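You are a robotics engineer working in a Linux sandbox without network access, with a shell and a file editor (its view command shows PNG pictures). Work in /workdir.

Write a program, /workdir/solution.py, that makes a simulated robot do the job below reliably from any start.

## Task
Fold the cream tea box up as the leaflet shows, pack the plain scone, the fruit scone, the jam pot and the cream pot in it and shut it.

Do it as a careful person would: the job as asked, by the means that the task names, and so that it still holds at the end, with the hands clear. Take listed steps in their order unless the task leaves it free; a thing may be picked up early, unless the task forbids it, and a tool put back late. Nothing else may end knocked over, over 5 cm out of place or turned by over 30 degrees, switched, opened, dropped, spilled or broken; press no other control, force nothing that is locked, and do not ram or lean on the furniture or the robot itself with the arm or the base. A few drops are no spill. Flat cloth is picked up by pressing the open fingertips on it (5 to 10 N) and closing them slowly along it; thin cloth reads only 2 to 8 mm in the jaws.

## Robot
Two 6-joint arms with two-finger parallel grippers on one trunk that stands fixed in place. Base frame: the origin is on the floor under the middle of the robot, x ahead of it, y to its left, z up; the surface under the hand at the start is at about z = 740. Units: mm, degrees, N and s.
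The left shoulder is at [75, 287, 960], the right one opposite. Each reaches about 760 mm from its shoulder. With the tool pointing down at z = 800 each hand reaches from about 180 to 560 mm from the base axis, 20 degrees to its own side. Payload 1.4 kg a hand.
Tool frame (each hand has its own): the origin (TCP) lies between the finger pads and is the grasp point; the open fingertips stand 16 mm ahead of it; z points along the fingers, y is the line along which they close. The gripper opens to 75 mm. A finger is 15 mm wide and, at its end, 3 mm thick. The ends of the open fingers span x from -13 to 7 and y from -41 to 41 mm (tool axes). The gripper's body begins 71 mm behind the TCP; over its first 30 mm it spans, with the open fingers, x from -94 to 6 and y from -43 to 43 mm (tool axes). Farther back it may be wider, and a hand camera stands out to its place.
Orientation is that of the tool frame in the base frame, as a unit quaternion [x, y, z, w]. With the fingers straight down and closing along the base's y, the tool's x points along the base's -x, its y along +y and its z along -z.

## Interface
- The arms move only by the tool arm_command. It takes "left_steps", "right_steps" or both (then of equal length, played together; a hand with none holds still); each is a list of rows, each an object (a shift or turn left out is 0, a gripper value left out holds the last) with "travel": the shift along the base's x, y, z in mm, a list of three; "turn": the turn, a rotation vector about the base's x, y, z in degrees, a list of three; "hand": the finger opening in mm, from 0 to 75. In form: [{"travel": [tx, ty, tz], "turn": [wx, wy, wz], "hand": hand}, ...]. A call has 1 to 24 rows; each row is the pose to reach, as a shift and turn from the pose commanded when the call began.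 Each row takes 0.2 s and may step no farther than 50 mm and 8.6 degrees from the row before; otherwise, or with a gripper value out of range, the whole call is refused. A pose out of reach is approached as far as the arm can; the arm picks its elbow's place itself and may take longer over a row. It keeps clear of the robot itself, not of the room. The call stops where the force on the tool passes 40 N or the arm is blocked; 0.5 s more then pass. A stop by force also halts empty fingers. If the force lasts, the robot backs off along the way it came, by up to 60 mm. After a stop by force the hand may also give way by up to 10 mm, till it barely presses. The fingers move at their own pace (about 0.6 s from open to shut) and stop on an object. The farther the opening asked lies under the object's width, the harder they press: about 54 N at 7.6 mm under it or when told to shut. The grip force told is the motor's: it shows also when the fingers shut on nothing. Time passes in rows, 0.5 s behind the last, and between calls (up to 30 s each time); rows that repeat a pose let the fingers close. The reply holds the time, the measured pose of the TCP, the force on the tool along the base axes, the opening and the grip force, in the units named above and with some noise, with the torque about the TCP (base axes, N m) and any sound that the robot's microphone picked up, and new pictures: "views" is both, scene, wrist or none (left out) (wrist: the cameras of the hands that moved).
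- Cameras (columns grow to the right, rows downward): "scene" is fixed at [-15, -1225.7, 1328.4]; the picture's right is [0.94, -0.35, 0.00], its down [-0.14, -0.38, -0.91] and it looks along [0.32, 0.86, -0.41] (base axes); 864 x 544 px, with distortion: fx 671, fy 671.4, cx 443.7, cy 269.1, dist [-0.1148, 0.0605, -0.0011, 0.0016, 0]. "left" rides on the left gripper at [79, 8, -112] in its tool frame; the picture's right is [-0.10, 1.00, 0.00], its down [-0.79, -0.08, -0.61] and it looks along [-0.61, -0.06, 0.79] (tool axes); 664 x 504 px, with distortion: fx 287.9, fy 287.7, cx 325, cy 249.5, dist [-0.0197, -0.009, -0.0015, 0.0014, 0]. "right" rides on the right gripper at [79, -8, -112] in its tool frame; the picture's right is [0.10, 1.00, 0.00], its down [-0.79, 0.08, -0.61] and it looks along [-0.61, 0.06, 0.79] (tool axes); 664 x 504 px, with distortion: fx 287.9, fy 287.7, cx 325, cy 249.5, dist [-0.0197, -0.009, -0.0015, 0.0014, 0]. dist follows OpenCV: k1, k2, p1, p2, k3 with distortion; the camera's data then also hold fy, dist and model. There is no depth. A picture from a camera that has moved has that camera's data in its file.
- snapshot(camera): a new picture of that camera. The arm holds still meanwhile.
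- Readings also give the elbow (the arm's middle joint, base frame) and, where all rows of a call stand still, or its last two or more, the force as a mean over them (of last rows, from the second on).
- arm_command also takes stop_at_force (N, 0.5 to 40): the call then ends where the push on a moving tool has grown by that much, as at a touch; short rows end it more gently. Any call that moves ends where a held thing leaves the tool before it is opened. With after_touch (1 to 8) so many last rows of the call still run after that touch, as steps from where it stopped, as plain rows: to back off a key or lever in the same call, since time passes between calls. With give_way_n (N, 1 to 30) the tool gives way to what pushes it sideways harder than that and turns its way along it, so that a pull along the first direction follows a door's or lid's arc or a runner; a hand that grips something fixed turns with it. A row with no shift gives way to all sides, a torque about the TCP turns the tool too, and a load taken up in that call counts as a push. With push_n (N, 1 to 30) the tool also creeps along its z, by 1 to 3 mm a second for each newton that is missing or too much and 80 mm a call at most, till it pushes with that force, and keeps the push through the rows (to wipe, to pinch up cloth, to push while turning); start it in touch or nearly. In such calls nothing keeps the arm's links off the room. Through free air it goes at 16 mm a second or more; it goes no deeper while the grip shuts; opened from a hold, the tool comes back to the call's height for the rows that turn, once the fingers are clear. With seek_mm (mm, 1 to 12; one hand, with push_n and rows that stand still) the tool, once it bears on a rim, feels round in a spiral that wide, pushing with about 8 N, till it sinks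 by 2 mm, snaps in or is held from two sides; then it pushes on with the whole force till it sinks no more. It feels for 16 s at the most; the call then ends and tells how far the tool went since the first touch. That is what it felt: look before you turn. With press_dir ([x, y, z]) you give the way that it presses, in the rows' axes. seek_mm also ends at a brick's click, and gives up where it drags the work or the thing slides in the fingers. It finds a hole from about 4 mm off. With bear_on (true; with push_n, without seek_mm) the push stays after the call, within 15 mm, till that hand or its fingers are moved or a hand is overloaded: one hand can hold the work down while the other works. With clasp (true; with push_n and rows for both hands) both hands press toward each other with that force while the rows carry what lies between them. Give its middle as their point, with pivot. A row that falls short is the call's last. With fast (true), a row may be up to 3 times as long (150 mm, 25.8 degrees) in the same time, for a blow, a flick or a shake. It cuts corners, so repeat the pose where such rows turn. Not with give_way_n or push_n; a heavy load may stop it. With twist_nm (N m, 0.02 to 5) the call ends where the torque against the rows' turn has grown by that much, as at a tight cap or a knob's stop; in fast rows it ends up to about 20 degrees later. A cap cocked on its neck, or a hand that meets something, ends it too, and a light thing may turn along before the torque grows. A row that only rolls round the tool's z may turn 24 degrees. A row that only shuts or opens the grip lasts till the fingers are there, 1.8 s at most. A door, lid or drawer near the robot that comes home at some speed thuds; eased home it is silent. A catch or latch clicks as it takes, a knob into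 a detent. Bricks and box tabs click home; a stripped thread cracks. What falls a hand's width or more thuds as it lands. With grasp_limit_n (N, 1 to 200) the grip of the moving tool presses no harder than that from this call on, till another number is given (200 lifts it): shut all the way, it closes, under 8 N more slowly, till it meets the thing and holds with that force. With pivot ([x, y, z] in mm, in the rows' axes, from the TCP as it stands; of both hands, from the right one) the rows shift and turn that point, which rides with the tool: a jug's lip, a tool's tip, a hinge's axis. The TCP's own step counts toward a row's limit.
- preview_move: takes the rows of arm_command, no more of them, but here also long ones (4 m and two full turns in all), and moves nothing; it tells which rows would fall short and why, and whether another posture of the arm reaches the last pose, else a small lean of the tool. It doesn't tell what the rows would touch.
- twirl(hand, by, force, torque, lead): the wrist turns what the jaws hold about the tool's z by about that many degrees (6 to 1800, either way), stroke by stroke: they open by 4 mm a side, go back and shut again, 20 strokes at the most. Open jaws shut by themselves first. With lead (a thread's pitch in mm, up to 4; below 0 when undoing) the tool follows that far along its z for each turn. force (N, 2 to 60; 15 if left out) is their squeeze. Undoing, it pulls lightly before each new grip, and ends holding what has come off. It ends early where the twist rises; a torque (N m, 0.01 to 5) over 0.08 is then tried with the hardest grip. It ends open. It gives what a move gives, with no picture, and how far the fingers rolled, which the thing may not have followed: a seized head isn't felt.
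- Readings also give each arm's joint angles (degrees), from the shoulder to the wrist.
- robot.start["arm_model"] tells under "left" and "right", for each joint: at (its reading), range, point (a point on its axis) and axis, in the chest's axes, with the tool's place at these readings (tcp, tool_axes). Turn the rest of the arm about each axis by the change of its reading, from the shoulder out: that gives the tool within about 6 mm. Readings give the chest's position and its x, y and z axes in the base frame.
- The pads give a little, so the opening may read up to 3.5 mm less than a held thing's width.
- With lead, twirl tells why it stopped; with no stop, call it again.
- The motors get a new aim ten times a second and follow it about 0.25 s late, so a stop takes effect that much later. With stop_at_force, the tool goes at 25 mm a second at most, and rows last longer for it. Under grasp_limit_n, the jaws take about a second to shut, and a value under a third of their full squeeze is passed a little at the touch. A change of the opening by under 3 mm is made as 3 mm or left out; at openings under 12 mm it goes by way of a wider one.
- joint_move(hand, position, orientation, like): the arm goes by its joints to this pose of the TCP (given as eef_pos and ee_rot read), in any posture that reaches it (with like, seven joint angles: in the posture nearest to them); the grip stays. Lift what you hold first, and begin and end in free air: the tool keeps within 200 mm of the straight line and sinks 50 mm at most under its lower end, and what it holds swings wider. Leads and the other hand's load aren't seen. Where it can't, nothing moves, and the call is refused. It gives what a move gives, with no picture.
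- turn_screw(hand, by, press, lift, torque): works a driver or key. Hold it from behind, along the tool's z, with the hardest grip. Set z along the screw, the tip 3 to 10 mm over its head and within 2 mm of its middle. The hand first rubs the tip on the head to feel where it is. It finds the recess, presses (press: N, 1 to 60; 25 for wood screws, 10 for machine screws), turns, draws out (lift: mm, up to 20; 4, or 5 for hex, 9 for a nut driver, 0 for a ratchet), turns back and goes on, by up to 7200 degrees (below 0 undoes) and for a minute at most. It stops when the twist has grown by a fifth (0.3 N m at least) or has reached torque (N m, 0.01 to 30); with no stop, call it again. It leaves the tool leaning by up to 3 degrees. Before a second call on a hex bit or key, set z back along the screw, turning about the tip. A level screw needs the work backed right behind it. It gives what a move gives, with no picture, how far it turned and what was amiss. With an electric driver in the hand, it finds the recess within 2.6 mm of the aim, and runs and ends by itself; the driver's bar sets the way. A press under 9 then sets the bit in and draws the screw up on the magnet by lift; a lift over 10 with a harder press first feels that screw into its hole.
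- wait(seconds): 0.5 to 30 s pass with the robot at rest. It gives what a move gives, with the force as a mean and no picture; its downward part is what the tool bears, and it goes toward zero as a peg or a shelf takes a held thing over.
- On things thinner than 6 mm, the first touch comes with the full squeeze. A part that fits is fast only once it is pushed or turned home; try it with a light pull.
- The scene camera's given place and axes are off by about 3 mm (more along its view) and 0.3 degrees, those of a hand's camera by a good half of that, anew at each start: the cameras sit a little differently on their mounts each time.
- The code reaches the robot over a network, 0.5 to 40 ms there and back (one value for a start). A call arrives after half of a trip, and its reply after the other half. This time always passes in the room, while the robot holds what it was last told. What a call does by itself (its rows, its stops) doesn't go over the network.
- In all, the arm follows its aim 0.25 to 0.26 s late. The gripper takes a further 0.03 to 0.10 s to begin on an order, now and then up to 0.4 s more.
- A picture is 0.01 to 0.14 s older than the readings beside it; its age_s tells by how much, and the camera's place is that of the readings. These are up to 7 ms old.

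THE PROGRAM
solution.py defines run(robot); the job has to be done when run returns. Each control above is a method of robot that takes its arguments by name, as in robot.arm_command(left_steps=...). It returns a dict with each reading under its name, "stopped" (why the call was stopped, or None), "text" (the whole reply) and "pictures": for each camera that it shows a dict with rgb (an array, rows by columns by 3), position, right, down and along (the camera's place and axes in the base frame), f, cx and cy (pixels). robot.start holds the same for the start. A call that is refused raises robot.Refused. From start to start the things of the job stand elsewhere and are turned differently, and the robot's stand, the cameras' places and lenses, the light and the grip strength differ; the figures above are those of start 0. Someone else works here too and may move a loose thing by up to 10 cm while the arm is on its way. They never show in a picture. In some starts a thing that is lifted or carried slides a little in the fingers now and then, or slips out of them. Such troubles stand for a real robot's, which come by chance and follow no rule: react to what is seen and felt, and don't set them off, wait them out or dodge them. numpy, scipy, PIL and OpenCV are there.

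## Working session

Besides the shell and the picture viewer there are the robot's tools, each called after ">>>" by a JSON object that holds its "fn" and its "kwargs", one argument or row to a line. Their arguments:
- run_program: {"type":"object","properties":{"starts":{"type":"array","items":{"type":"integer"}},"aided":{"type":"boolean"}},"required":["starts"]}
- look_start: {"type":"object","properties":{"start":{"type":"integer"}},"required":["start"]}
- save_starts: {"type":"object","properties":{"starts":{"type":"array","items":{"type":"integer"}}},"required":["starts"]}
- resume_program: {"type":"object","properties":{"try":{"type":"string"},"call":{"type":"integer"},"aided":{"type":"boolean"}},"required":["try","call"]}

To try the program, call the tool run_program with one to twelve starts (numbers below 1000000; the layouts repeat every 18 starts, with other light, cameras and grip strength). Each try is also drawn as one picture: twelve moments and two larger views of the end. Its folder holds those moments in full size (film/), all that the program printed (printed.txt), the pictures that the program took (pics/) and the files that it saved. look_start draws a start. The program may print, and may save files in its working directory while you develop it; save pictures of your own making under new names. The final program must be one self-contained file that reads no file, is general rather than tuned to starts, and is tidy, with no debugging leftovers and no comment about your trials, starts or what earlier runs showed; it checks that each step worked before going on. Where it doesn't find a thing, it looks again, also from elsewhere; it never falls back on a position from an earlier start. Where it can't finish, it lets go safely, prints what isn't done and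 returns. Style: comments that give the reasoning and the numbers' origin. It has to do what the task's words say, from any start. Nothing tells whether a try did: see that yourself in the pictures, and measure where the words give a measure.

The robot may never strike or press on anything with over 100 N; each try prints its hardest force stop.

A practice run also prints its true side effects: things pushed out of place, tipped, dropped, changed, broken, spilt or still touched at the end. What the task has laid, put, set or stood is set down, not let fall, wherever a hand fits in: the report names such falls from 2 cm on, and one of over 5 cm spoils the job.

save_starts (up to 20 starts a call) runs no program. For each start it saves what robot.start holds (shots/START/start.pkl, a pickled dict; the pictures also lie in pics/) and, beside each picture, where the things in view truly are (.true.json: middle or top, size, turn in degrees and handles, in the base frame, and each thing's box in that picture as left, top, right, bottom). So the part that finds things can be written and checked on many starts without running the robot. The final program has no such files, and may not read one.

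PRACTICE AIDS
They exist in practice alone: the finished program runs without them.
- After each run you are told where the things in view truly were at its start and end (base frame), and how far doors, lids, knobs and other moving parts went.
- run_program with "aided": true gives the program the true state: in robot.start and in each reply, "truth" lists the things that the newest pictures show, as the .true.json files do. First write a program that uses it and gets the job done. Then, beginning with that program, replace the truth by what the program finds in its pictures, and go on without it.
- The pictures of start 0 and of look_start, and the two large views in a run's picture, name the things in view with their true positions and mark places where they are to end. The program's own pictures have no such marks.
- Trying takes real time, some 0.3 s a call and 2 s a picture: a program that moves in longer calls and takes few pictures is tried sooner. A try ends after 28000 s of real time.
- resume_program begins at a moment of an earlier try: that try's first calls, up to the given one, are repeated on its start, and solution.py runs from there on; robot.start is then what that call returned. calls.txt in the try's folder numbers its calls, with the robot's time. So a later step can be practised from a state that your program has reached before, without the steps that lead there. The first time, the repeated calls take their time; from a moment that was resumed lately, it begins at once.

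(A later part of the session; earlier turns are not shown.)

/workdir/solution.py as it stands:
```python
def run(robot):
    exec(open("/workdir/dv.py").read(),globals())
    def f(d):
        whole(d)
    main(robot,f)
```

```bash
cd /workdir && cat src/b_sight.py
```

```text
# ---------------------------------------------------------------- the card

def mirrored(half):
    return [half[0]] + [(-x, y) for x, y in half] + half[:0:-1]


# Each panel's parent and its outline as the blank lies flat, the crease to the parent first. The box frame lies on
# the table under the middle of the base, with y toward the front wall. "Far" is its +x side, away from the robot.
PANELS = {'base': (None, mirrored([(84, -89), (84, 89)])),
          'front wall': ('base', mirrored([(85.2, 89), (85.2, 132)])),
          'wall top': ('front wall', mirrored([(81.5, 132), (81.5, 138.7)])),
          'inner wall': ('wall top', mirrored([(81.5, 138.7), (78, 178.4)])),
          'back wall': ('base', mirrored([(84, -89), (84, -132.2)])),
          'lid': ('back wall', mirrored([(79.5, -132.2), (79.5, -300.2)])),
          'flap': ('lid', mirrored([(75, -300.2), (63, -334.3)]))}
SIDES = {1: 'far', -1: 'near'}
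for s, side in SIDES.items():
    for name, parent, outline in (
            (' side', side + ' side', [(84, 85.6), (84, -85.6), (127, -85.6), (127, 85.6)]),
            (' front ear', side + ' side', [(125, 85.6), (86.4, 85.6), (86.4, 139.8), (116, 139.8), (125, 122)]),
            (' back ear', side + ' side', [(125, -85.6), (86.4, -85.6), (86.4, -135.6), (116, -135.6), (125, -118)]),
            (' wing', 'lid', [(79.5, -295), (79.5, -136.3), (92, -143.5), (104, -158), (113, -177), (113, -282.5)]),
            (' tab', 'inner wall', [(29, 178.4), (63, 178.4), (63, 181.2), (29, 181.2)])):
        PANELS[side + name] = ('base' if name == ' side' else parent, [(s * x, y) for x, y in outline])


class Card:
    """The blank as slabs on hinges. Their faces are white, and their cut edges as brown as the table."""

    def __init__(self):
        self.names = list(PANELS)
        self.parents = [parent and self.names.index(parent) for parent, _ in PANELS.values()]
        outlines = [np.c_[outline, np.full(len(outline), CARD / 2)] for _, outline in PANELS.values()]
        self.hinges = np.array([(o[0] + o[1]) / 2 for o in outlines])
        self.axes = np.array([unit(o[1] - o[0]) * np.sign(np.cross(o[1] - o[0], o[2] - o[0])[2]) for o in outlines])
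        self.carries = np.eye(len(outlines), dtype=bool)      # [panel, crease]: the crease swings the panel
        planes, marks = [], []
        for i, outline in enumerate(outlines):
            if i:
                self.carries[i] |= self.carries[self.parents[i]]
            creases = [j for j, name in enumerate(self.names) if j == i or self.parents[j] == i and 'tab' not in name]
            faces = [(*Z, CARD, True), (*-Z, 0, True)]
            for a, b in zip(outline, np.roll(outline, -1, 0)):
                along, length = unit(b - a), np.linalg.norm(b - a)
                out = np.cross(along, Z) * np.sign(np.cross(along, Z) @ (a - outline.mean(0)))
                folded = any(abs(self.axes[j] @ out) + abs((self.hinges[j] - a) @ out) < 0.1 for j in creases)
                faces.append((*out, out @ a, folded))
                marks += [(*(a + along * d + Z * z), *along, i)
                          for d in np.arange(length % 6 / 2 + 3, length - 2, 6) for z in (-CARD / 2, CARD / 2)]
            planes.append(faces + faces[:1] * (8 - len(faces)))
        self.planes, self.marks = np.array(planes, float), np.array(marks)

    def unmoved(self, creases):
        """Which panels none of these creases swings."""
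        return ~self.carries[:, [self.names.index(name) for name in creases]].any(1)

    def reach(self, crease):
        """How far from a crease the card that it swings extends."""
        i = self.names.index(crease)
        marks = self.marks[~self.unmoved([crease])[self.marks[:, 6].astype(int)], :3]
        return np.linalg.norm(np.cross(marks - self.hinges[i], self.axes[i]), axis=1).max()

    def points(self, frames, column=0):
        """The marks along all edges where they now are; with column 3, the edges' directions there."""
        panel = self.marks[:, 6].astype(int)
        turned = np.einsum('nij,nj->ni', frames[0][panel], self.marks[:, column:column + 3])
        return turned if column else turned + frames[1][panel]

    def frames(self, box, angles):
        """For each panel the turn and shift that take it from flat to where it is."""
        R, t = [box.R], [box.p]
        for name, parent, hinge, axis in list(zip(self.names, self.parents, self.hinges, self.axes))[1:]:
            R.append(R[parent] @ turn(axis, angles[name]))
            t.append(t[parent] + (R[parent] - R[-1]) @ hinge)
        return np.array(R), np.array(t)

    def cast(self, frames, origin, rays):
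        """How far along each ray it meets the card (inf: never), whether the card is white there, and whether it
        is sure to look so: the outside of a raised panel may take the colour of the table, which lights it."""
        normals = np.einsum('pij,pfj->pfi', frames[0], self.planes[..., :3])
        room = self.planes[..., 3] + np.einsum('pfi,pi->pf', normals, frames[1] - origin)
        rate = (normals.reshape(-1, 3) @ rays.T + 1e-9).astype(np.float32).reshape(*room.shape, -1)
        reach = room[..., None].astype(np.float32) / rate
        entry = np.where(rate < 0, reach, 0)
        near = entry.max(1)
        near[near >= np.where(rate > 0, reach, np.inf).min(1)] = np.inf
        panel, each = near.argmin(0), np.arange(len(rays))
        depth, face = near[panel, each], entry[panel, :, each].argmax(1)
        return depth, np.isfinite(depth) & (self.planes[panel, face, 4] > 0), (face != 1) | (normals[panel, 1, 2] > 0.5)

    def edges(self, frames, view, anywhere=False):
        """Points where the view should show white card end: place, panel, pixel, the way out of the white, and
        whether the edge is sure to show."""
        panel = self.marks[:, 6].astype(int)
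        place, along = self.points(frames), self.points(frames, 3)
        pixel = view.project(place)
        out = (view.project(place + along) - pixel) @ [[0, 1], [-1, 0]]
        out /= np.linalg.norm(out, axis=1)[:, None] + 1e-9
        depth = view.camera.local(place)[:, 2]
        k = np.flatnonzero((np.isfinite(view.sample(view.white, pixel)) | anywhere) & (depth > 30))

        def beside(pixels):
            return self.cast(frames, view.camera.p, view.rays(pixel[k] + pixels * out[k]))

        (near, white, _), (far, also, _) = beside(0.3), beside(-0.3)
        out[k[white]] *= -1
        k = k[(white != also) & (np.minimum(near, far) > depth[k] - 4)]
        # Blur swallows a strip of white or of brown that is much under two pixels wide.
        _, white, sure = beside(-2)
        wide = white & ~beside(1.3)[1]
        return (*(values[k[wide]] for values in (place, panel, pixel, out)), sure[wide])


# ---------------------------------------------------------------- pictures

# The food in the order of packing: the hand on its side, its top's radius and height, and its place in the box.
Food = collections.namedtuple('Food', 'hand radius height spot')
FOOD = {'plain scone': Food('left', 23, 26, (33, 33)), 'fruit scone': Food('left', 23, 26, (-33, 33)),
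        'jam pot': Food('right', 20, 30, (33, -33)), 'cream pot': Food('right', 24, 28, (-33, -33))}


def ramp(values, zero, one):
    return np.nan_to_num((values - zero) / (one - zero)).clip(0, 1)


class View:
    """A picture without its distortion. `slope` tells how the robot's faults shift and turn its camera."""

    def __init__(self, picture, slope):
        self.focal, self.middle = vec(picture['f'], picture['fy']), vec(picture['cx'], picture['cy'])
        lens = np.r_[np.c_[np.diag(self.focal), self.middle], [Z]]
        self.rgb = cv2.undistort(np.asarray(picture['rgb'], np.float32), lens, vec(*picture['dist']))
        self.given = Pose(picture['position'], orthonormal(np.c_[picture['right'], picture['down'], picture['along']]))
        self.camera, self.slope = self.given, slope
        self.own = np.zeros(6)      # what is left over for this picture alone, chiefly play in the joints
        # Light and shade change the brightness tenfold but leave blue over red alone: about 0.47 on the wood,
        # 1.7 times that on the card and 3 times that on the trays.
        red, green, blue = np.moveaxis(cv2.GaussianBlur(self.rgb, (0, 0), 0.7) + 1, 2, 0)
        wooden = (blue < 0.62 * red) & (red > 90)
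        wood, grain = ([np.median((c / red)[wooden]) for c in (blue, green)] if wooden.sum() > 5000 else (0.47, 0.74))
        self.tint, self.hue = blue / red / wood, green / red / grain
        # The grippers are as grey as the card but far darker; thin dark lines are the card's own cut edges.
        dark = (red < np.where(self.tint > 1.2, 0.36, 0.27) * np.percentile(red, 90)).astype(np.uint8)
        self.dark = cv2.dilate(cv2.morphologyEx(dark, cv2.MORPH_OPEN, np.ones((7, 7))), np.ones((5, 5))) > 0
        self.white = np.where(self.dark | (self.tint > 2.3), np.nan, blue - 1.3 * wood * red).astype(np.float32)

    def aim(self, faults):
        twist = self.slope @ faults + self.own
        self.camera = Pose(self.given.p + twist[:3], from_rotvec(twist[3:]) @ self.given.R)

    def project(self, places):
        seen = self.camera.local(places)
        return seen[..., :2] / np.maximum(seen[..., 2:], 1) * self.focal + self.middle

    def rays(self, pixels):
        flat = (pixels - self.middle) / self.focal
        return np.concatenate([flat, np.ones_like(flat[..., :1])], -1) @ self.camera.R.T

    def ground(self, pixels, height):
        rays = self.rays(pixels)
        return self.camera.p + rays * (height - self.camera.p[2]) / rays[..., 2:]

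    @staticmethod
    def sample(image, pixels):
        """The image at the pixels; nan outside it."""
        if not pixels.size:
            return np.zeros(pixels.shape[:-1])
        grid = pixels.reshape(len(pixels), -1, 2).astype(np.float32)
        values = cv2.remap(image, grid, None, cv2.INTER_LINEAR, borderValue=(np.nan,) * 3)
        return values.reshape(pixels.shape[:-1] + image.shape[2:])

    def steps(self, pixels, out, radius):
        """Where within the radius the white ends, along `out`, and how clearly: 0 to 1, or nan if that is hidden."""
        offsets = np.arange(-radius - 2, radius + 2.1, 0.5)
        line = self.sample(self.white, pixels[:, None] + offsets[:, None] * out[:, None])
        inner, outer = line[:, :-6], line[:, 6:]
        clear = np.nan_to_num((inner > 0) * (inner - outer) / (np.abs(inner) + np.abs(outer) + 8))
        drop = np.nan_to_num(line[:, 1:-5] - line[:, 5:-1])
        best, each = (drop * clear.clip(0))[:, 1:-1].argmax(1) + 1, np.arange(len(line))
        a, b, c = (drop[each, best + k] for k in (-1, 0, 1))
        offset = offsets[3 + best] + np.clip(0.25 * (c - a) / np.maximum(2 * b - a - c, 1e-3), -0.5, 0.5)
        return offset, np.where(np.isnan(inner + outer)[:, len(offsets) // 2 - 3], np.nan, clear[each, best])

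    def rates(self, places, out):
        """Pixels along `out` for each mm that a place moves, and for each mm and degree that the camera does."""
        seen = self.camera.local(places)
        across = out * self.focal / seen[:, 2:]
        rate = np.c_[across, -(across * seen[:, :2]).sum(1) / seen[:, 2]] @ self.camera.R.T
        return rate, -np.c_[rate, np.radians(np.cross(places - self.camera.p, rate))]

    def food(self, name, top, taken=()):
        """Where that item's top, at that height, shows best, and how well from 0 to 1. `taken` places don't count."""
        grid = np.stack(np.meshgrid(np.arange(170, 770, 1.5), np.arange(-720, 720, 1.5), top, indexing='ij'), -1)[:, :, 0]
        pixels, radius = self.project(grid), FOOD[name].radius
        hue, tint, red = (self.sample(image, pixels) for image in (self.hue, self.tint, self.rgb[..., 0].copy()))

        def share(image, inner, outer, toward=(0, 0)):
            x, y = np.ogrid[-33:34:1.5, -33:34:1.5]
            r = np.hypot(x, y)
            ring = ramp(r, inner - 1.5, inner) * ramp(r, outer + 1.5, outer) * (x * toward[0] + y * toward[1] >= r * any(toward) / 2)
            return cv2.filter2D(image.astype(np.float32), -1, ring / ring.sum())

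        # Against the wood, hue and tint are 0.82 and 0.66 on a crust.
        if 'scone' in name:
            crust = ramp(hue, 0.94, 0.86) * ramp(hue, 0.6, 0.7) * ramp(tint, 1.1, 0.9)
            score = share(crust, 0, radius - 1) - share(crust, radius + 2, radius + 6)
            # Currants are specks under 0.8 times as bright as the crust around them.
            red = np.nan_to_num(red)
            currants = ramp(share(red < 0.8 * cv2.blur(red, (7, 7)), 0, radius - 5), 0.004, 0.02)
            score *= 0.8 + 0.2 * (currants if 'fruit' in name else 1 - currants)
        else:
            # Wood, white and the trays' blue lie on one line of hue over tint, and so do their blends in a blurred
            # picture. The cream's yellow rim lies 0.2 over that line, the jam's red one 0.4 under it.
            rim = np.nan_to_num((hue - 1 - 0.34 * (tint - 1)) / (-0.28 if 'jam' in name else 0.13)).clip(0, 1.5)
            around = [(share(rim, radius - 4, radius - 1.5, way) - share(rim, radius - 13, radius - 10, way)).clip(0, 1)
                      for way in ((1, 0), (0, 1), (-1, 0), (0, -1))]
            score = np.prod(around, 0) ** 0.25 * share(ramp(tint, 1.05, 1.35), 0, radius - 10)
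            if 'jam' in name:
                # Nothing else on the table is red, so a pot that shows no ring is still worth a closer look.
                score = np.maximum(score, 0.47 * np.tanh(6 * share(ramp(hue, 0.76, 0.66), 0, radius + 2)))
        for place in taken:
            score[np.linalg.norm(grid[..., :2] - place[:2], axis=2) < 30] = 0
        best = grid[np.unravel_index(score.argmax(), score.shape)]
        weight = (score - 0.85 * score.max()).clip(1e-9) * (np.linalg.norm(grid - best, axis=2) < 10)
        return np.tensordot(weight, grid, 2) / weight.sum(), score.max()

    def fingertip(self, guess):
        """The pixel of the fingertip that points up the picture near the guess, or None."""
        grid = guess + np.stack(np.meshgrid(np.arange(-16, 16, 0.25), np.arange(-12, 22, 0.25)), -1)
        red = self.sample(self.rgb, grid)[..., 0]
        finger, behind = np.percentile(red, 12), np.median(red[:40])
        count, labels = cv2.connectedComponents((red < (finger + behind) / 2).astype(np.uint8))
        rows, columns = np.nonzero(labels == np.bincount(labels[-1], minlength=count + 1)[1:].argmax() + 1)
        if behind < 2.2 * finger or not len(rows) or rows.min() == 0:
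            return None
        # The tip is 3 mm, some 6 pixels, wide: its top 3 pixels cover about 18.
        top = rows < rows.min() + 12
        return grid[0, 0] + vec(columns[top].mean(), rows[top].mean()) / 4 if 10 < top.sum() / 16 < 26 else None


class Sight:
    """Keeps the box's pose, its creases' angles and the robot's faults in step with the pictures."""

    SLOTS = {'left': slice(0, 22), 'right': slice(22, 44), 'scene': slice(44, 50)}
    FINGERTIP = vec(4.5, 39.55, 16)    # what a hand's camera sees as the end of an open finger

    def __init__(self, arms):
        self.arms, self.card, self.levers = arms, Card(), {}
        self.box = self.kept = None     # the pose being worked out, and the one that the last look ended with
        self.angles = dict.fromkeys(self.card.names[1:], 0.0)
        self.locked = {'far tab', 'near tab'}   # creases that cannot move
        self.faults = np.r_[Arm.USUAL, Arm.USUAL, np.zeros(6)]
        # Covariance of the faults and of the box's x, y and yaw.
        self.doubt = np.diag(np.r_[Arm.SPREAD, Arm.SPREAD, [4] * 3, [0.3] * 3, 30, 30, 10] ** 2)
        for hand, arm in arms.items():
            arm.fault = self.faults[self.SLOTS[hand]]

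    def view(self, camera, picture):
        view, arm = View(picture, np.zeros((6, len(self.faults)))), self.arms.get(camera)
        if arm:
            # The camera's place is reckoned from the tool's, so that the two cannot drift apart.
            view.given.p = arm.reading.p - view.given.R @ self.levers.setdefault(camera, view.given.local(arm.reading.p))
        view.slope[:, self.SLOTS[camera]] = arm.camera_effects(view.given.p) if arm else np.eye(6)
        view.aim(self.faults)
        return view

    def mount(self, hand, view):
        """Learn from the open fingertips in its picture how a hand's camera sits. Tells whether both showed."""
        arm, mount = self.arms[hand], np.arange(len(self.faults))[self.SLOTS[hand]][-6:]
        view.camera = view.given
        tips = arm.reading.at([self.FINGERTIP * (1, k, 1) for k in (-1, 1)])
        guesses = view.project(tips)
        found = [view.fingertip(guess) for guess in guesses]
        seen = arm.width > 74 and all(pixel is not None for pixel in found)
        if seen:
            J = np.zeros((4, len(self.doubt)))
            J[:, mount] = view.rates(tips.repeat(2, 0), np.tile(np.eye(2), (2, 1)))[1] @ view.slope[:, mount]
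            gain = self.doubt @ J.T @ np.linalg.inv(J @ self.doubt @ J.T + 0.5 ** 2 * np.eye(4))
            self.faults += gain[:-3] @ ((found - guesses).ravel() - J[:, :-3] @ self.faults)
            self.doubt -= gain @ J @ self.doubt
        view.aim(self.faults)
        return seen

    def release(self, box):
        """Forget where the box was; it is now somewhere near this pose."""
        self.box = self.kept = box
        self.doubt[-3:], self.doubt[:, -3:] = 0, 0
        self.doubt[-3:, -3:] = np.diag(vec(30, 30, 10) ** 2)

    def align(self, view, shift, swing):
        """Shift and turn a view's camera, whose place is not yet known well, until it sees the box where it is."""
        box = self.search([view], self.box, shift, swing)[0]
        view.own += np.r_[self.box.at(box.local(view.camera.p)) - view.camera.p, 0, 0, self.box.yaw - box.yaw]
        view.aim(self.faults)

    def search(self, views, box, shift, swing, leave=()):
        """The pose within `shift` mm and `swing` degrees of the box that best puts card inside its outline and
        table outside, and the share of the outline where that holds."""
        counts = self.card.unmoved(leave)
        for margin, step, twist in ((8, 10, 3), (3, 2.5, 0.75)):
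            frames = self.card.frames(box, self.angles)
            grid = np.arange(-shift, shift + 0.1, step)
            shifts = np.stack(np.meshgrid(grid, grid, 0), -1).reshape(-1, 3).astype(np.float32)
            turns = np.arange(-swing, swing + 0.1, twist)
            score, count = np.zeros((len(turns), len(shifts))), 1
            for view in views:
                places, panel, _, out, _ = self.card.edges(frames, view, anywhere=True)
                out = margin * out @ view.camera.R[:, :2].T
                (_, white, _), (depth, *_) = (self.card.cast(frames, view.camera.p, places + k * out - view.camera.p)
                                              for k in (-1, 1))
                pairs = np.stack([places - out, places + out])[:, white & np.isinf(depth) & counts[panel]][:, ::2]
                colour = np.where(np.isnan(view.white), np.nan, np.log(view.tint.clip(1.05, 1.6)) / 0.42).astype(np.float32)
                for i, angle in enumerate(turns):
                    turned = box.p + (pairs - box.p) @ turn(Z, angle).T
                    inner, outer = (view.sample(colour, view.project(shifts[:, None] + p)) for p in turned)
                    score[i] += np.nansum(inner - outer, 1)
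                count += pairs.shape[1]
            i, k = np.unravel_index(score.argmax(), score.shape)
            box, shift, swing = Pose(box.p + shifts[k], turn(Z, turns[i]) @ box.R), step, twist
        return box, score.max() / count

    def scan(self, views, trials):
        """Of the trial angles, adopt those whose edges the views show best."""
        def score(trial):
            frames = self.card.frames(self.box, {**self.angles, **trial})
            total = 0
            for view in views:
                _, _, pixels, out, sure = self.card.edges(frames, view)
                offset, clear = view.steps(pixels, out, 2.5)
                merit = np.minimum(clear, 0.6) * (1 - (offset / 4) ** 2) - 0.25
                total += np.nansum(np.where(sure, merit, merit.clip(-0.05)))
            return total

        self.angles.update(max(trials, key=score))

    def fit(self, views, radii, leave=(), learn=True):
        """Bring faults, pose and angles into the best agreement with the edges, seeking these ever nearer.
        Panels swung by the creases in `leave` don't count. Gives the share of edges met in each view."""
        names, n = self.card.names, len(self.faults)
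        first = n + 2 + len(names)
        # Unknowns: faults, box (x, y, yaw), angles, each view's own twist. A crease that was folded creeps.
        creep = [0.01 if name in self.locked else 0.5 if abs(self.angles[name]) < 3 else 3 for name in names[1:]]
        prior = np.diag(np.r_[np.zeros(n), 0.3, 0.3, 0.1, creep, ([0.8] * 3 + [0.2] * 3) * len(views)] ** 2)
        prior[:n + 3, :n + 3] += self.doubt
        weight, faults = np.linalg.inv(prior), self.faults.copy()
        moved = np.r_[np.zeros(first), np.ravel([view.own for view in views])]
        moved[n:n + 3] = *(self.box.p - self.kept.p)[:2], to_rotvec(self.box.R @ self.kept.R.T)[2]
        counts = self.card.unmoved(leave)
        for radius in radii:
            R, t = frames = self.card.frames(self.box, self.angles)
            axes, hinges = np.einsum('pij,pj->pi', R, self.card.axes), np.einsum('pij,pj->pi', R, self.card.hinges) + t
            axes[0], hinges[0] = Z, self.box.p
            rows, misses, shares = [], [], []
            for i, view in enumerate(views):
                places, panel, pixels, out, sure = self.card.edges(frames, view)
                offset, clear = view.steps(pixels, out, radius)
                k = (clear > 0.3) & counts[panel]
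                met = k & (np.abs(offset) < 1.2)
                shares.append(met.sum() / ((np.isfinite(clear) & counts[panel] & (sure | met)).sum() + 10))
                rate, twist = view.rates(places[k], out[k])
                swing = np.einsum('npi,ni->np', np.cross(axes, places[k, None] - hinges), rate)
                J = np.zeros((k.sum(), len(moved)))
                J[:, :first] = np.c_[twist @ view.slope, rate[:, :2], np.radians(swing) * self.card.carries[panel[k]]]
                J[:, first + 6 * i:first + 6 * i + 6] = twist
                rows.append(J)
                misses.append(offset[k])
            J, miss, step = np.concatenate(rows), np.concatenate(misses), np.zeros(len(moved))
            scale = max(0.6, radius / 4)
            for _ in range(4):
                # Cauchy weights: an edge that belongs to something else pulls hardly at all.
                trust = 1 / (scale ** 2 + (miss - J @ step) ** 2) / 2
                normal = J.T @ (J * trust[:, None]) + weight
                step = np.linalg.solve(normal, J.T @ (trust * miss) - weight @ moved)
            moved += step
            self.box = Pose(self.box.p + (*step[n:n + 2], 0), turn(Z, step[n + 2]) @ self.box.R)
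            for name, change in zip(names[1:], step[n + 3:first]):
                self.angles[name] = max(self.angles[name] + change, -60 if ' ear' in name else -4)
            for view, own in zip(views, moved[first:].reshape(-1, 6)):
                view.own = own.copy()
                view.aim(faults + moved[:n])
        if learn:
            self.faults += moved[:n]
            self.kept, self.doubt = self.box, np.linalg.inv(normal)[:n + 3, :n + 3]
        else:
            for view in views:
                view.own += view.slope @ moved[:n]
        return shares

    def guess(self, views, name):
        """Find a crease's angle anew, by trying all that it can have."""
        low, high = (-60, 130) if ' ear' in name else (-6, 110)
        step = math.degrees(4 / self.card.reach(name))
        if name == 'lid':
            # The back wall bears the greater moment, so the lid's own crease is never folded much farther.
            self.scan(views, [{'back wall': wall, name: angle}
                              for wall in range(0, 95, 8) for angle in np.arange(low, wall + 12, 1.5 * step)])
        elif name == 'inner wall':
            # The wall's three creases are seen as one shape: unrolled, sprung back part of the way, or rolled in.
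            shapes = (0, 0), (25, 10), (42, 10), (55, 10), (55, 25), (55, 40), (55, 55)
            self.scan(views, [{'front wall': wall, 'wall top': top, name: inner} for wall, (top, inner) in
                              [*itertools.product(range(0, 95, 4), shapes), (89, (80, 99))]])
        else:
            self.scan(views, [{name: angle} for angle in np.arange(low, high, step)])

    def update(self, views, creases, need):
        """Take in new views, with the angles of these creases unknown, if the two best show `need` of their edges."""
        angles, kept, doubt = dict(self.angles), self.kept, self.doubt

        def reset():
            self.angles.update(angles)
            self.box, self.kept, self.doubt = kept, kept, doubt.copy()
            for view in views:
                view.own[:] = 0
                view.aim(self.faults)

        def trial(box=None):
            reset()
            if box:
                self.release(box)
            self.fit(views, (9, 6, 3), creases, learn=False)
            for name in creases:
                self.guess(views, name)
            return np.mean(sorted(self.fit(views, (4, 3, 2), learn=False))[-2:])

        share = trial()
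        if share < 0.8:
            reset()
            moved = trial(self.search(views, kept, 120, 21, creases)[0])
            # A low camera hardly tells how far off the box is: one that was not touched is presumed to lie still.
            touched = doubt[-1, -1] > 50
            share = moved if moved > (share if touched else max(share + 0.15, 0.55)) else trial()
        if share < need:
            reset()
            return False
        self.fit(views, (2, 2))
        return True


class Room:
    """The table seen from above: where its near edge runs and how much free space there is at each place."""

    CELL = 3
    XS, YS = np.arange(150, 720, CELL), np.arange(-630, 630, CELL)

    def __init__(self, sight, views):
        grid = np.stack(np.meshgrid(self.XS, self.YS, TABLE, indexing='ij'), -1)[:, :, 0]
        tints, rises = [], []
        for view in views:
            pixels = view.project(grid)
            tints.append(view.sample(np.where(view.dark, np.nan, view.tint).astype(np.float32), pixels))
            # The floor is wood too, but darker and duller than the table.
            red, _, blue = np.moveaxis(view.sample(view.rgb, pixels), 2, 0)
            glow = np.where(tints[-1] < 1.45, np.log(np.maximum(red - blue, 5)), np.nan)[:, np.abs(self.YS) < 450]
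            rises.append(np.mean([np.roll(glow, -i, 0) - np.roll(glow, i, 0) for i in (1, 2, 3)], 0).clip(-0.5, 0.5))
        rises = np.concatenate(rises, 1)[3:np.searchsorted(self.XS, sight.box.p[0])]
        rise = np.nansum(rises, 1) / (np.isfinite(rises).sum(1) + 60)
        # The grain gives steps of up to 0.07, the edge 0.25 or more. An edge out of view is too near to matter.
        self.edge = self.XS[rise.argmax() + 3] if rise.max() > 0.14 else 0
        above = sight.box.p + 5000 * Z
        blank = sight.card.cast(sight.card.frames(sight.box, sight.angles), above, (grid - above).reshape(-1, 3))[0]
        blank = cv2.dilate(np.isfinite(blank).reshape(grid.shape[:2]).astype(np.uint8), np.ones((3, 3)))
        # Whatever most views don't show as wood is in the way, unless it is the blank or lies off the table.
        taken = (np.ma.median(np.ma.masked_invalid(tints), 0).filled(0) > 1.33) & (blank == 0)
        taken[self.XS < self.edge] = False
        taken = cv2.morphologyEx(taken.astype(np.uint8), cv2.MORPH_OPEN, np.ones((5, 5)))
        taken = cv2.morphologyEx(taken, cv2.MORPH_CLOSE, np.ones((19, 19)))     # food may pass for wood
        inside, outside = (cv2.distanceTransform(mask, cv2.DIST_L2, 5) for mask in (taken, 1 - taken))
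        self.free = self.CELL * (outside - inside)

    def clearance(self, places):
        cells = np.rint((places[:, :2] - (self.XS[0], self.YS[0])) / self.CELL).astype(int)
        return self.free[tuple(cells.clip(0, np.array(self.free.shape) - 1).T)].min()
```

```bash
cd /workdir && cat dv.py lg.py stub.sh; ls runs/094_start156 | head -30
```

```text
# development wrapper: logging, comparison with the truth, checkpoints for resume
import sys,pickle,glob,os,copy,time,traceback
for _f in sorted(glob.glob('/workdir/src/*.py')): exec(compile(open(_f).read().replace('\ndef run(','\ndef real_run('),_f,'exec'))
import builtins
if 'MOCK' not in globals():
    _log=open('log.txt','w',buffering=1)
    def print(*a,**k): builtins.print(*a,**dict(k,file=_log))
def main(robot,f,state=None):
    d=Dev(robot,state)
    try: f(d); builtins.print('done')
    except Exception as e: traceback.print_exc(file=_log); builtins.print('FAILED',repr(e))
np.set_printoptions(suppress=True,linewidth=200,precision=1)
SHORT={'right side':'RS','left side':'LS','right front ear':'RFE','left front ear':'LFE','right back ear':'RBE','left back ear':'LBE','front wall':'FW','wall top':'WT','inner wall':'IW','back wall':'BW','lid':'LID','lid flap':'FL','right lid wing':'RW','left lid wing':'LW'}
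MINE={v:k.replace('right','near').replace('left','far').replace('lid ','') for k,v in SHORT.items()}
class Spy:
    "wraps the robot, keeps the truth"
    def __init__(s,robot):
        s.r=robot; s.start=dict(robot.start); s.Refused=robot.Refused; s.T={}; s.n=0; s.fresh=set(); s.see(s.start); s.last=s.start
        if 'arm_model' not in s.start: s.start['arm_model']=pickle.load(open('/workdir/shots/0/start.pkl','rb'))['arm_model']
    def see(s,r):
        if r.get('truth') is not None and 'clock' in r:
            s.fresh={t['name'] for t in r['truth']}; s.T.update({t['name']:t for t in r['truth']}); s.derive()
        s.clock=r.get('clock',getattr(s,'clock',0))
    def derive(s):
        N='cream tea box '; s.extra=set()
        if N[:-1] not in s.fresh: return
        loc=lambda n,k:s.pose().local(s.T[N+n][k])[1:]-(0,1.3)
        put=lambda n,a:(s.T.setdefault(N+n,{'axis':[-1,0,0]}).update(now=a),s.extra.add(N+n))
        hinge=None
        if N+'lid' in s.fresh: hinge=loc('lid','pivot')
        elif N+'lid flap' in s.fresh:
            v=loc('lid flap','pivot')-(-89,0); L=np.linalg.norm(v)
            lid=np.degrees(np.arccos(np.clip((L*L-43.2**2-168**2)/2/43.2/168,-1,1)))
            if N+'back wall' not in s.fresh: put('back wall',np.degrees(np.arctan2(v[1],-v[0])-np.arcsin(168*np.sin(np.radians(lid))/L))%360)
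            put('lid',lid)
        if hinge is not None and N+'back wall' not in s.fresh: put('back wall',np.degrees(np.arctan2(hinge[1],-89-hinge[0])))
    extra=()
    def __getattr__(s,k):
        def f(**kw):
            r=getattr(s.r,k)(**kw); s.n+=1; s.see(r)
            if 'left_eef_pos' in r: s.last=r
            ex=[l for l in r['text'].split('\n') if l and not l.startswith(('left_','right_','chest','clock','every row','left joints','right joints','pic'))]
            if ex and k!='snapshot': print('   !',s.n,k,str(ex)[:200])
            return r
        return f
    def pose(s):
        b=s.T['cream tea box']; c=b['centre']; yaw=b['yaw']%360-180
        for n,sg in (('cream tea box back wall',-1),('cream tea box front wall',1)):
            if n in s.fresh:
                a=s.T[n]['axis']; yaw=np.clip(np.degrees(np.arctan2(sg*a[1],sg*a[0])),yaw-.5,yaw+.5)
        return Pose((c[0],c[1],740),turn(Z,yaw))
    def angles(s):
        out={}
        for k,v in SHORT.items():
            k='cream tea box '+k
            if k in s.T: out[v]=(s.T[k]['now'],'' if k in s.fresh else '~' if k in s.extra else '?')
        return out
class Dev(Job):
    SAVE=('sight','room','clicks','gauge','notes')
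    def __init__(s,robot,state=None):
        Job.__init__(s,Spy(robot)); s.spy=s.robot; s.mock=type(robot).__name__=='Mock'; s.gauge=None; s.shown={}; s.notes={}; s.log=[]; s.dir=os.getcwd()
        if s.mock:
            for a in s.arms.values(): a.fault[:]=0
        if state:
            d=[pickle.load(open(f,'rb')) for f in glob.glob(f'/workdir/runs/{state}/ck_*.pkl')]; d=min(d,key=lambda d:abs(d['clock']-s.spy.clock)); print('resumed',d['tag'],d['clock'],s.spy.clock)
            g=s.sight; g.faults[:]=d['faults']; g.doubt=d['doubt']; g.levers=d['levers']; g.locked=set(d.get('locked',g.locked)); g.box=g.kept=Pose(*d['box']); s.angles.update(d['angles'])
            s.room=Room.__new__(Room); s.room.__dict__.update(d['room']); s.clicks=d['clicks']; s.gauge=d['gauge'] and Pose(*d['gauge']); s.spy.T={**d['T'],**s.spy.T}; s.spy.n=d['n']; s.notes=d['notes']
            s.__dict__.update(d.get('more',{}))
            for h,a in s.arms.items():
                new=Arm(d['start'],h); a.__dict__.update({k:v for k,v in new.__dict__.items() if k in('home','range','points','axes','tool')}); a.command=Pose(*d['cmd'][h])
            s.spy.start.update(d['start'])
    def state(s):
        g=s.sight; P=lambda p:p and (p.p,p.R)
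        return dict(clock=s.spy.clock,n=s.spy.n,faults=g.faults.copy(),doubt=g.doubt.copy(),levers=g.levers,locked=set(g.locked),box=P(g.kept),angles=dict(s.angles),room=s.room and s.room.__dict__,clicks=s.clicks,gauge=P(s.gauge),T=copy.deepcopy(s.spy.T),notes=s.notes,
                    cmd={h:P(a.command) for h,a in s.arms.items()},start={k:v for k,v in s.spy.start.items() if k not in('pictures','truth')},more={k:getattr(s,k) for k in('packed','seen') if hasattr(s,k)})
    def checkpoint(s,tag):
        if not s.mock: pickle.dump(dict(s.state(),tag=tag),open(f'ck_{s.spy.n:04d}.pkl','wb'))
    def true_box(s):
        t=s.spy.pose(); return Pose(s.gauge.at(t.p),s.gauge.R@t.R)
    def report(s,full=False):
        out=f'box{s.box.p[:2]} {s.box.yaw:.1f}'; T=s.spy.angles()
        if 'cream tea box' in s.spy.T and not s.mock:
            if s.gauge is None: t=s.spy.pose(); R=s.box.R@t.R.T; s.gauge=Pose(s.box.p-R@t.p,R)
            t=s.true_box(); out+=f' err{t.local(s.box.p)[:2]} {s.box.yaw-t.yaw:.1f}'
        for k,n in MINE.items():
            a=s.angles[n]; t,q=T.get(k,(a,'?')); old=s.shown.get(k,(0,0))
            if abs(a-old[0])>2.5 or abs(t-old[1])>2.5 or (abs(a-t)>4 and q!='?') or (full and abs(a)>2): out+=f' {k}={a:.0f}/{t:.0f}{q}'; s.shown[k]=(a,t)
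        return out
    def say(s,tag,*hands,point=TIP):
        print(s.spy.n,f'{s.spy.clock:.0f}s',tag,*[f"{h[0].upper()}{s.box.local(s.arms[h].pose.at(point))} F{s.arms[h].force@s.box.R} w{s.arms[h].width}" for h in hands],
              ' '.join(f'{k}={t:.1f}{q}' for k,(t,q) in s.spy.angles().items() if k in s.watch),('tb'+str(s.box.local(s.true_box().p)[:2])) if s.gauge else '',s.tab() if 'IW' in s.watch else '')
    watch=()
    def shot(s,*cams):
        for c in cams: s.robot.snapshot(camera=c)
    def views(s,cameras=HANDS):
        pics={c:s.robot.snapshot(camera=c)['pictures'][c] for c in cameras}
        s.entry=dict(s.state(),room=None,pics={c:dict(p,rgb=cv2.imencode('.png',np.asarray(p['rgb']))[1]) for c,p in pics.items()},reply={k:v for k,v in s.spy.last.items() if k not in('pictures','truth')},truth=s.spy.angles(),creases=(),caller=sys._getframe(1).f_code.co_name)
        s.entry['n']=s.spy.n; pickle.dump(s.entry,open(f'look_{s.spy.n:04d}.pkl','wb'))
        return [s.sight.view(c,p) for c,p in pics.items()]
    def survey(s):
        if s.mock:
            s.sight.release(s.spy.pose()); s.room=Room.__new__(Room); s.room.edge=0; s.room.free=np.full((10,10),99.); return
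        if s.room: return
        Job.survey(s); print(s.spy.n,'survey',s.report(),'edge',s.room.edge,*[a.fault[16:19] for a in s.arms.values()]); s.checkpoint('survey')
    def look(s,views,creases=(),need=.35):
        if s.mock: return True
        t=time.time(); s.entry.update(need=need,creases=creases,caller=sys._getframe(1).f_code.co_name); pickle.dump(s.entry,open(f'look_{s.spy.n:04d}.pkl','wb'))
        ok=s.sight.update(views,creases,need); sh=copy.deepcopy(s.sight).fit(copy.deepcopy(views),(2,),learn=False)
        print(s.spy.n,f'{s.spy.clock:.0f}s','  ',s.entry['caller'],'' if ok else 'FAILED',np.round(np.array(sh)*100).astype(int),s.report())
        if s.trust:
            for k,(t,q) in s.spy.angles().items():
                if q!='?' and abs(s.angles[MINE[k]]-t)>s.trust: print('   OVERRIDE',k); s.angles[MINE[k]]=t
        return ok
    trust=0
    def inspect(s,*c): Job.inspect(s,*c); s.checkpoint('inspect')
    def touch(s,*a): z=Job.touch(s,*a); print('   floor',round(z,1)); return z
    def lay(s,*a,**k):
        if not s.mock: Job.lay(s,*a,**k)
    def place(s,hand,spot,R,point=TIP,width=None,force=None):
        p=Job.place(s,hand,spot,R,point,width,force)
        if force is not None: p.nominal=(s.box.tool(spot,R,point,width),s.box.R@force)
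        return p
    def move(s,goals,**kw):
        if s.mock:
            for h,g in goals.items():
                g=g[-1] if isinstance(g,list) else g; n=getattr(g,'nominal',None)
                s.spy.r.actual[h]=n and (s.arms[h].as_read(n[0]),-n[1]+3*Z)
        r=Job.move(s,goals,**kw)
        if s.trace: s.say('mv',*s.trace)
        return r
    trace=()
    def grip(s,hand,width,limit=200):
        r=Job.grip(s,hand,width,limit)
        if s.trace: s.say(f'grip {width}/{limit}',*s.trace)
        return r
    def tab(s):
        T=s.spy.angles(); a=np.cumsum([T[k][0] for k in('FW','WT','IW')]); v=lambda a:vec(*cos_sin(a))
        return 'tab'+str(vec(89,1.35)+43*v(a[0])+6.7*v(a[1])+44.2*v(a[2]))
    def wait(s,seconds):
        Job.wait(s,seconds)
        if seconds>=3 and not s.mock:
            T=s.spy.angles(); print('      held',*[f'{k}={t:.0f}{q}' for k,(t,q) in T.items() if abs(t-s.angles[MINE[k]])>6 and q!='?'],'F',*[a.force@s.box.R for a in s.arms.values()])
    def item(s,name):
        t=s.spy.T.get(name)
        return None if t is None or s.gauge is None else s.gauge.at(t['centre'])
    def glimpse(s,name,hand):
        f,m=Job.glimpse(s,name,hand); t=s.item(name); T=s.spy.T.get(name,{})
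        print(s.spy.n,f'{s.spy.clock:.0f}s  see',name[:5],f if f is None else np.round(f),f'{m:.2f}','' if t is None or f is None else f'err{(f-t)[:2]} z{T["foot_top_z"][0]:.0f}','' if name in s.spy.fresh else 'stale',f'TILT{T["tilt"]}' if T.get('tilt',0)>5 else '')
        return f,m
    def bear(s,name,poses,**k):
        try: Job.bear(s,name,poses,**k)
        finally:
            a=s.arms[FOOD[name].hand]; t=s.item(name)
            if t is None or np.linalg.norm(t-a.pose.p+(0,0,6))>7 or not s.holds(name): print(s.spy.n,'   bear z',round(a.pose.p[2]-740),'w',a.width,None if t is None else np.round(t-a.pose.p),'tilt',s.spy.T.get(name,{}).get('tilt'),'' if name in s.spy.fresh else 'stale')
def _logged(name):
    f=getattr(Job,name)
    def g(s,*a,**k):
        print(s.spy.n,f'{s.spy.clock:.0f}s',name.upper(),*[np.round(x.p[:2]) if isinstance(x,Pose) else round(x) if isinstance(x,float) else x for x in a if not isinstance(x,(tuple,np.ndarray))])
        r=f(s,*a,**k)
        if name=='roll' and s.mock: s.clicks=2
        return r
    setattr(Dev,name,g)
for _n in ('slide','haul','peel','sweep','tip','ears','nudge','roll','seat','lift_lid','raise_wall','shut_lid','carry'):
    if hasattr(Job,_n): _logged(_n)

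STEPS=('survey','fold_sides','fold_front','fold_back_ears','fold_wings','fold_flap','fold_back','pack','shut')
def whole(d,first='survey',last='shut'):
    if (first,last)==('survey','shut'): d.perform()
    else:
        for n in STEPS[STEPS.index(first):STEPS.index(last)+1]: getattr(d,n)()
    d.shot('scene'); print('END',d.report(True))
# compact view of a run's log: python3 lg.py 074_start2 [from [to]]
import sys,re,os
lo=int(sys.argv[2]) if len(sys.argv)>2 else 0; hi=int(sys.argv[3]) if len(sys.argv)>3 else 1e9; n=0; out=[]
for l in open(f'/workdir/runs/{sys.argv[1]}/log.txt' if os.path.exists(f'/workdir/runs/{sys.argv[1]}/log.txt') else f'/workdir/runs/{sys.argv[1]}/printed.txt'):
    l=l.strip(); m=re.match(r'!? ?(\d+) ',l)
    if m: n=int(m.group(1))
    if not l or l.startswith(('....','File','~~','^^')) or not lo<=n<=hi or re.search(r"\['stops so far[^']*'\]",l): continue
    if ' approach ' in l and 'FAILED' not in l and not re.search(r'=',l): continue
    l=re.sub(r'^(\d+) \d+s +',r'\1 ',l); l=re.sub(r'\s+',' ',l).replace('[ ','[').replace('inspect','i').replace('approach','a').replace('. ',' ').replace('.]',']')
    l=re.sub(r'box\[(\d+)\.?\d? (-?\d+)\.?\d?\]',r'(\1,\2)',l); l=re.sub(r' err\[.*?\] \S+','',l); l=l.replace('hand out of reach, aed as far as the arm can','OOR').replace(' (1 is at the shoulder)','').replace('arm_command ','')
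    l=re.sub(r"'stops so far[^']*', ",'',l); l=re.sub(r' \(the readings are.*| ?; the commanded pose.*|; another posture.*','',l); l=l.replace('the force on the tool passed its limit at','FORCE').replace('preview_move','pv').replace(' hand would fall short','').replace('the arm would meet the other arm','OTHER').replace("the arm can't take that pose from this posture",'POSTURE'); l=re.sub(r'\(row \d+: ','(',l); l=l.replace('short by ','')
    if out and l.startswith('!') and re.sub(r'^! \d+','',l)==re.sub(r'^! \d+','',out[-1]): continue
    if l.startswith(('Traceback','self.','raise ','d.')): continue
    if l.startswith('held'): l=re.sub(r' F \[.*','',l)
    out.append(l[:190])
print(' | '.join(out))
#!/bin/bash
# ./stub.sh "body of f(d)" [state]
printf 'def run(robot):\n    exec(open("/workdir/dv.py").read(),globals())\n    def f(d):\n        %s\n    main(robot,f%s)\n' "$1" "${2:+,'$2'}" > /workdir/solution.py
calls.txt
ck_0012.pkl
ck_0023.pkl
ck_0049.pkl
ck_0056.pkl
ck_0063.pkl
ck_0070.pkl
ck_0077.pkl
ck_0084.pkl
ck_0091.pkl
ck_0098.pkl
ck_0102.pkl
ck_0106.pkl
ck_0110.pkl
ck_0114.pkl
ck_0118.pkl
ck_0122.pkl
ck_0129.pkl
ck_0136.pkl
ck_0143.pkl
ck_0150.pkl
ck_0157.pkl
ck_0164.pkl
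ck_0171.pkl
film
film.png
log.txt
look_0004.pkl
look_0008.pkl
look_0012.pkl
```

```bash
cd /workdir && cut -c1-330 runs/094_start156/log.txt | head -50
```

```text
12 survey box[434.6 -38.4] 2.2 err[0. 0.] 0.0 edge 222 [ 1.3 -1.3  1.7] [-1.4  0.4  1.1]
12 12s PEEL
12 12s SLIDE [401. -28.]
16 16s    approach  [80 90] box[435.1 -39.5] 2.1 err[ 0.5 -1.1] -0.1
23 24s    inspect  [91 86] box[405.6 -31.1] -0.4 err[ 0.1 -1.5] -0.4
27 29s    approach  [87 82] box[406.7 -31.4] -0.4 err[ 1.2 -1.8] -0.4
   floor 0.6
      held F [ 0.4  0.6 25.5] [-0.5 -0.9 -1.1]
      held RS=6 LS=45 BW=12 F [ 0.8  0.7 26.7] [-4.8 -0.1  0.2]
49 74s    inspect  [90 87] box[406.4 -31.2] -0.8 err[ 0.9 -2.6] -0.2 LS=16/17 LFE=3/1? LBE=3/0 LW=3/1
49 74s SWEEP far side left 43 146 4
raise the far side: no way for the arms
56 80s    inspect  [89 88] box[406.7 -31.4] -0.9 err[ 1.3 -2.7] -0.3
56 80s SWEEP far side left 43 146 4
raise the far side: no way for the arms
63 87s    inspect  [90 88] box[406.7 -31.5] -1.0 err[ 1.2 -2.9] -0.3 LW=5/1
63 87s SWEEP far side left 43 146 4
raise the far side: no way for the arms
70 93s    inspect  [90 88] box[406.6 -31.4] -0.9 err[ 1.1 -2.8] -0.3
70 93s SWEEP far side left 43 146 4
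raise the far side: no way for the arms
77 100s    inspect  [90 88] box[406.7 -31.5] -1.0 err[ 1.3 -2.9] -0.3 LW=6/1
77 100s SWEEP far side left 43 146 4
raise the far side: no way for the arms
84 106s    inspect  [89 88] box[406.7 -31.5] -1.0 err[ 1.2 -2.9] -0.3 LW=6/1
84 106s SWEEP far side left 43 146 4
raise the far side: no way for the arms
91 113s    inspect  [89 88] box[406.8 -31.5] -1.0 err[ 1.3 -2.9] -0.3 LW=6/1
raise the sides: could not raise the far side
98 119s    inspect  [89 87] box[407.  -31.5] -0.9 err[ 1.5 -2.8] -0.3 LW=6/1
102 122s    inspect  [90 88] box[406.3 -30.4] -1.0 err[ 0.9 -1.7] -0.3
106 124s    inspect  [90 83] box[406.8 -30.2] -1.0 err[ 1.3 -1.5] -0.3 FL=3/0?
110 128s    inspect  [85 85] box[406.5 -30.1] -1.1 err[ 1.1 -1.5] -0.4 LBE=-1/0?
114 133s    inspect  [85 89] box[406.5 -31.5] -1.0 err[ 1.  -2.8] -0.3 LW=2/1
118 135s    inspect  [88 90] box[406.2 -31.1] -1.0 err[ 0.8 -2.5] -0.4 RS=3/1 RW=-4/1
122 137s    inspect  [86 83] box[406.2 -31.2] -1.2 err[ 0.8 -2.5] -0.6 RW=-0/1
122 137s SWEEP far side left 43 146 4
raise the far side: no way for the arms
129 143s    inspect  [90 88] box[406.1 -31.5] -1.0 err[ 0.6 -2.8] -0.3 LBE=4/0 LW=5/1
129 143s SWEEP far side left 43 146 4
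raise the far side: no way for the arms
136 150s    inspect  [91 88] box[406.6 -31. ] -1.0 err[ 1.1 -2.3] -0.3
136 150s SWEEP far side left 43 146 4
raise the far side: no way for the arms
143 156s    inspect  [91 88] box[406.6 -31.1] -0.9 err[ 1.1 -2.4] -0.3 LW=5/1
143 156s SWEEP far side left 43 146 4
raise the far side: no way for the arms
150 163s    inspect  [91 88] box[406.7 -31.1] -0.9 err[ 1.3 -2.4] -0.3 LW=5/1
150 163s SWEEP far side left 43 146 4
raise the far side: no way for the arms
```

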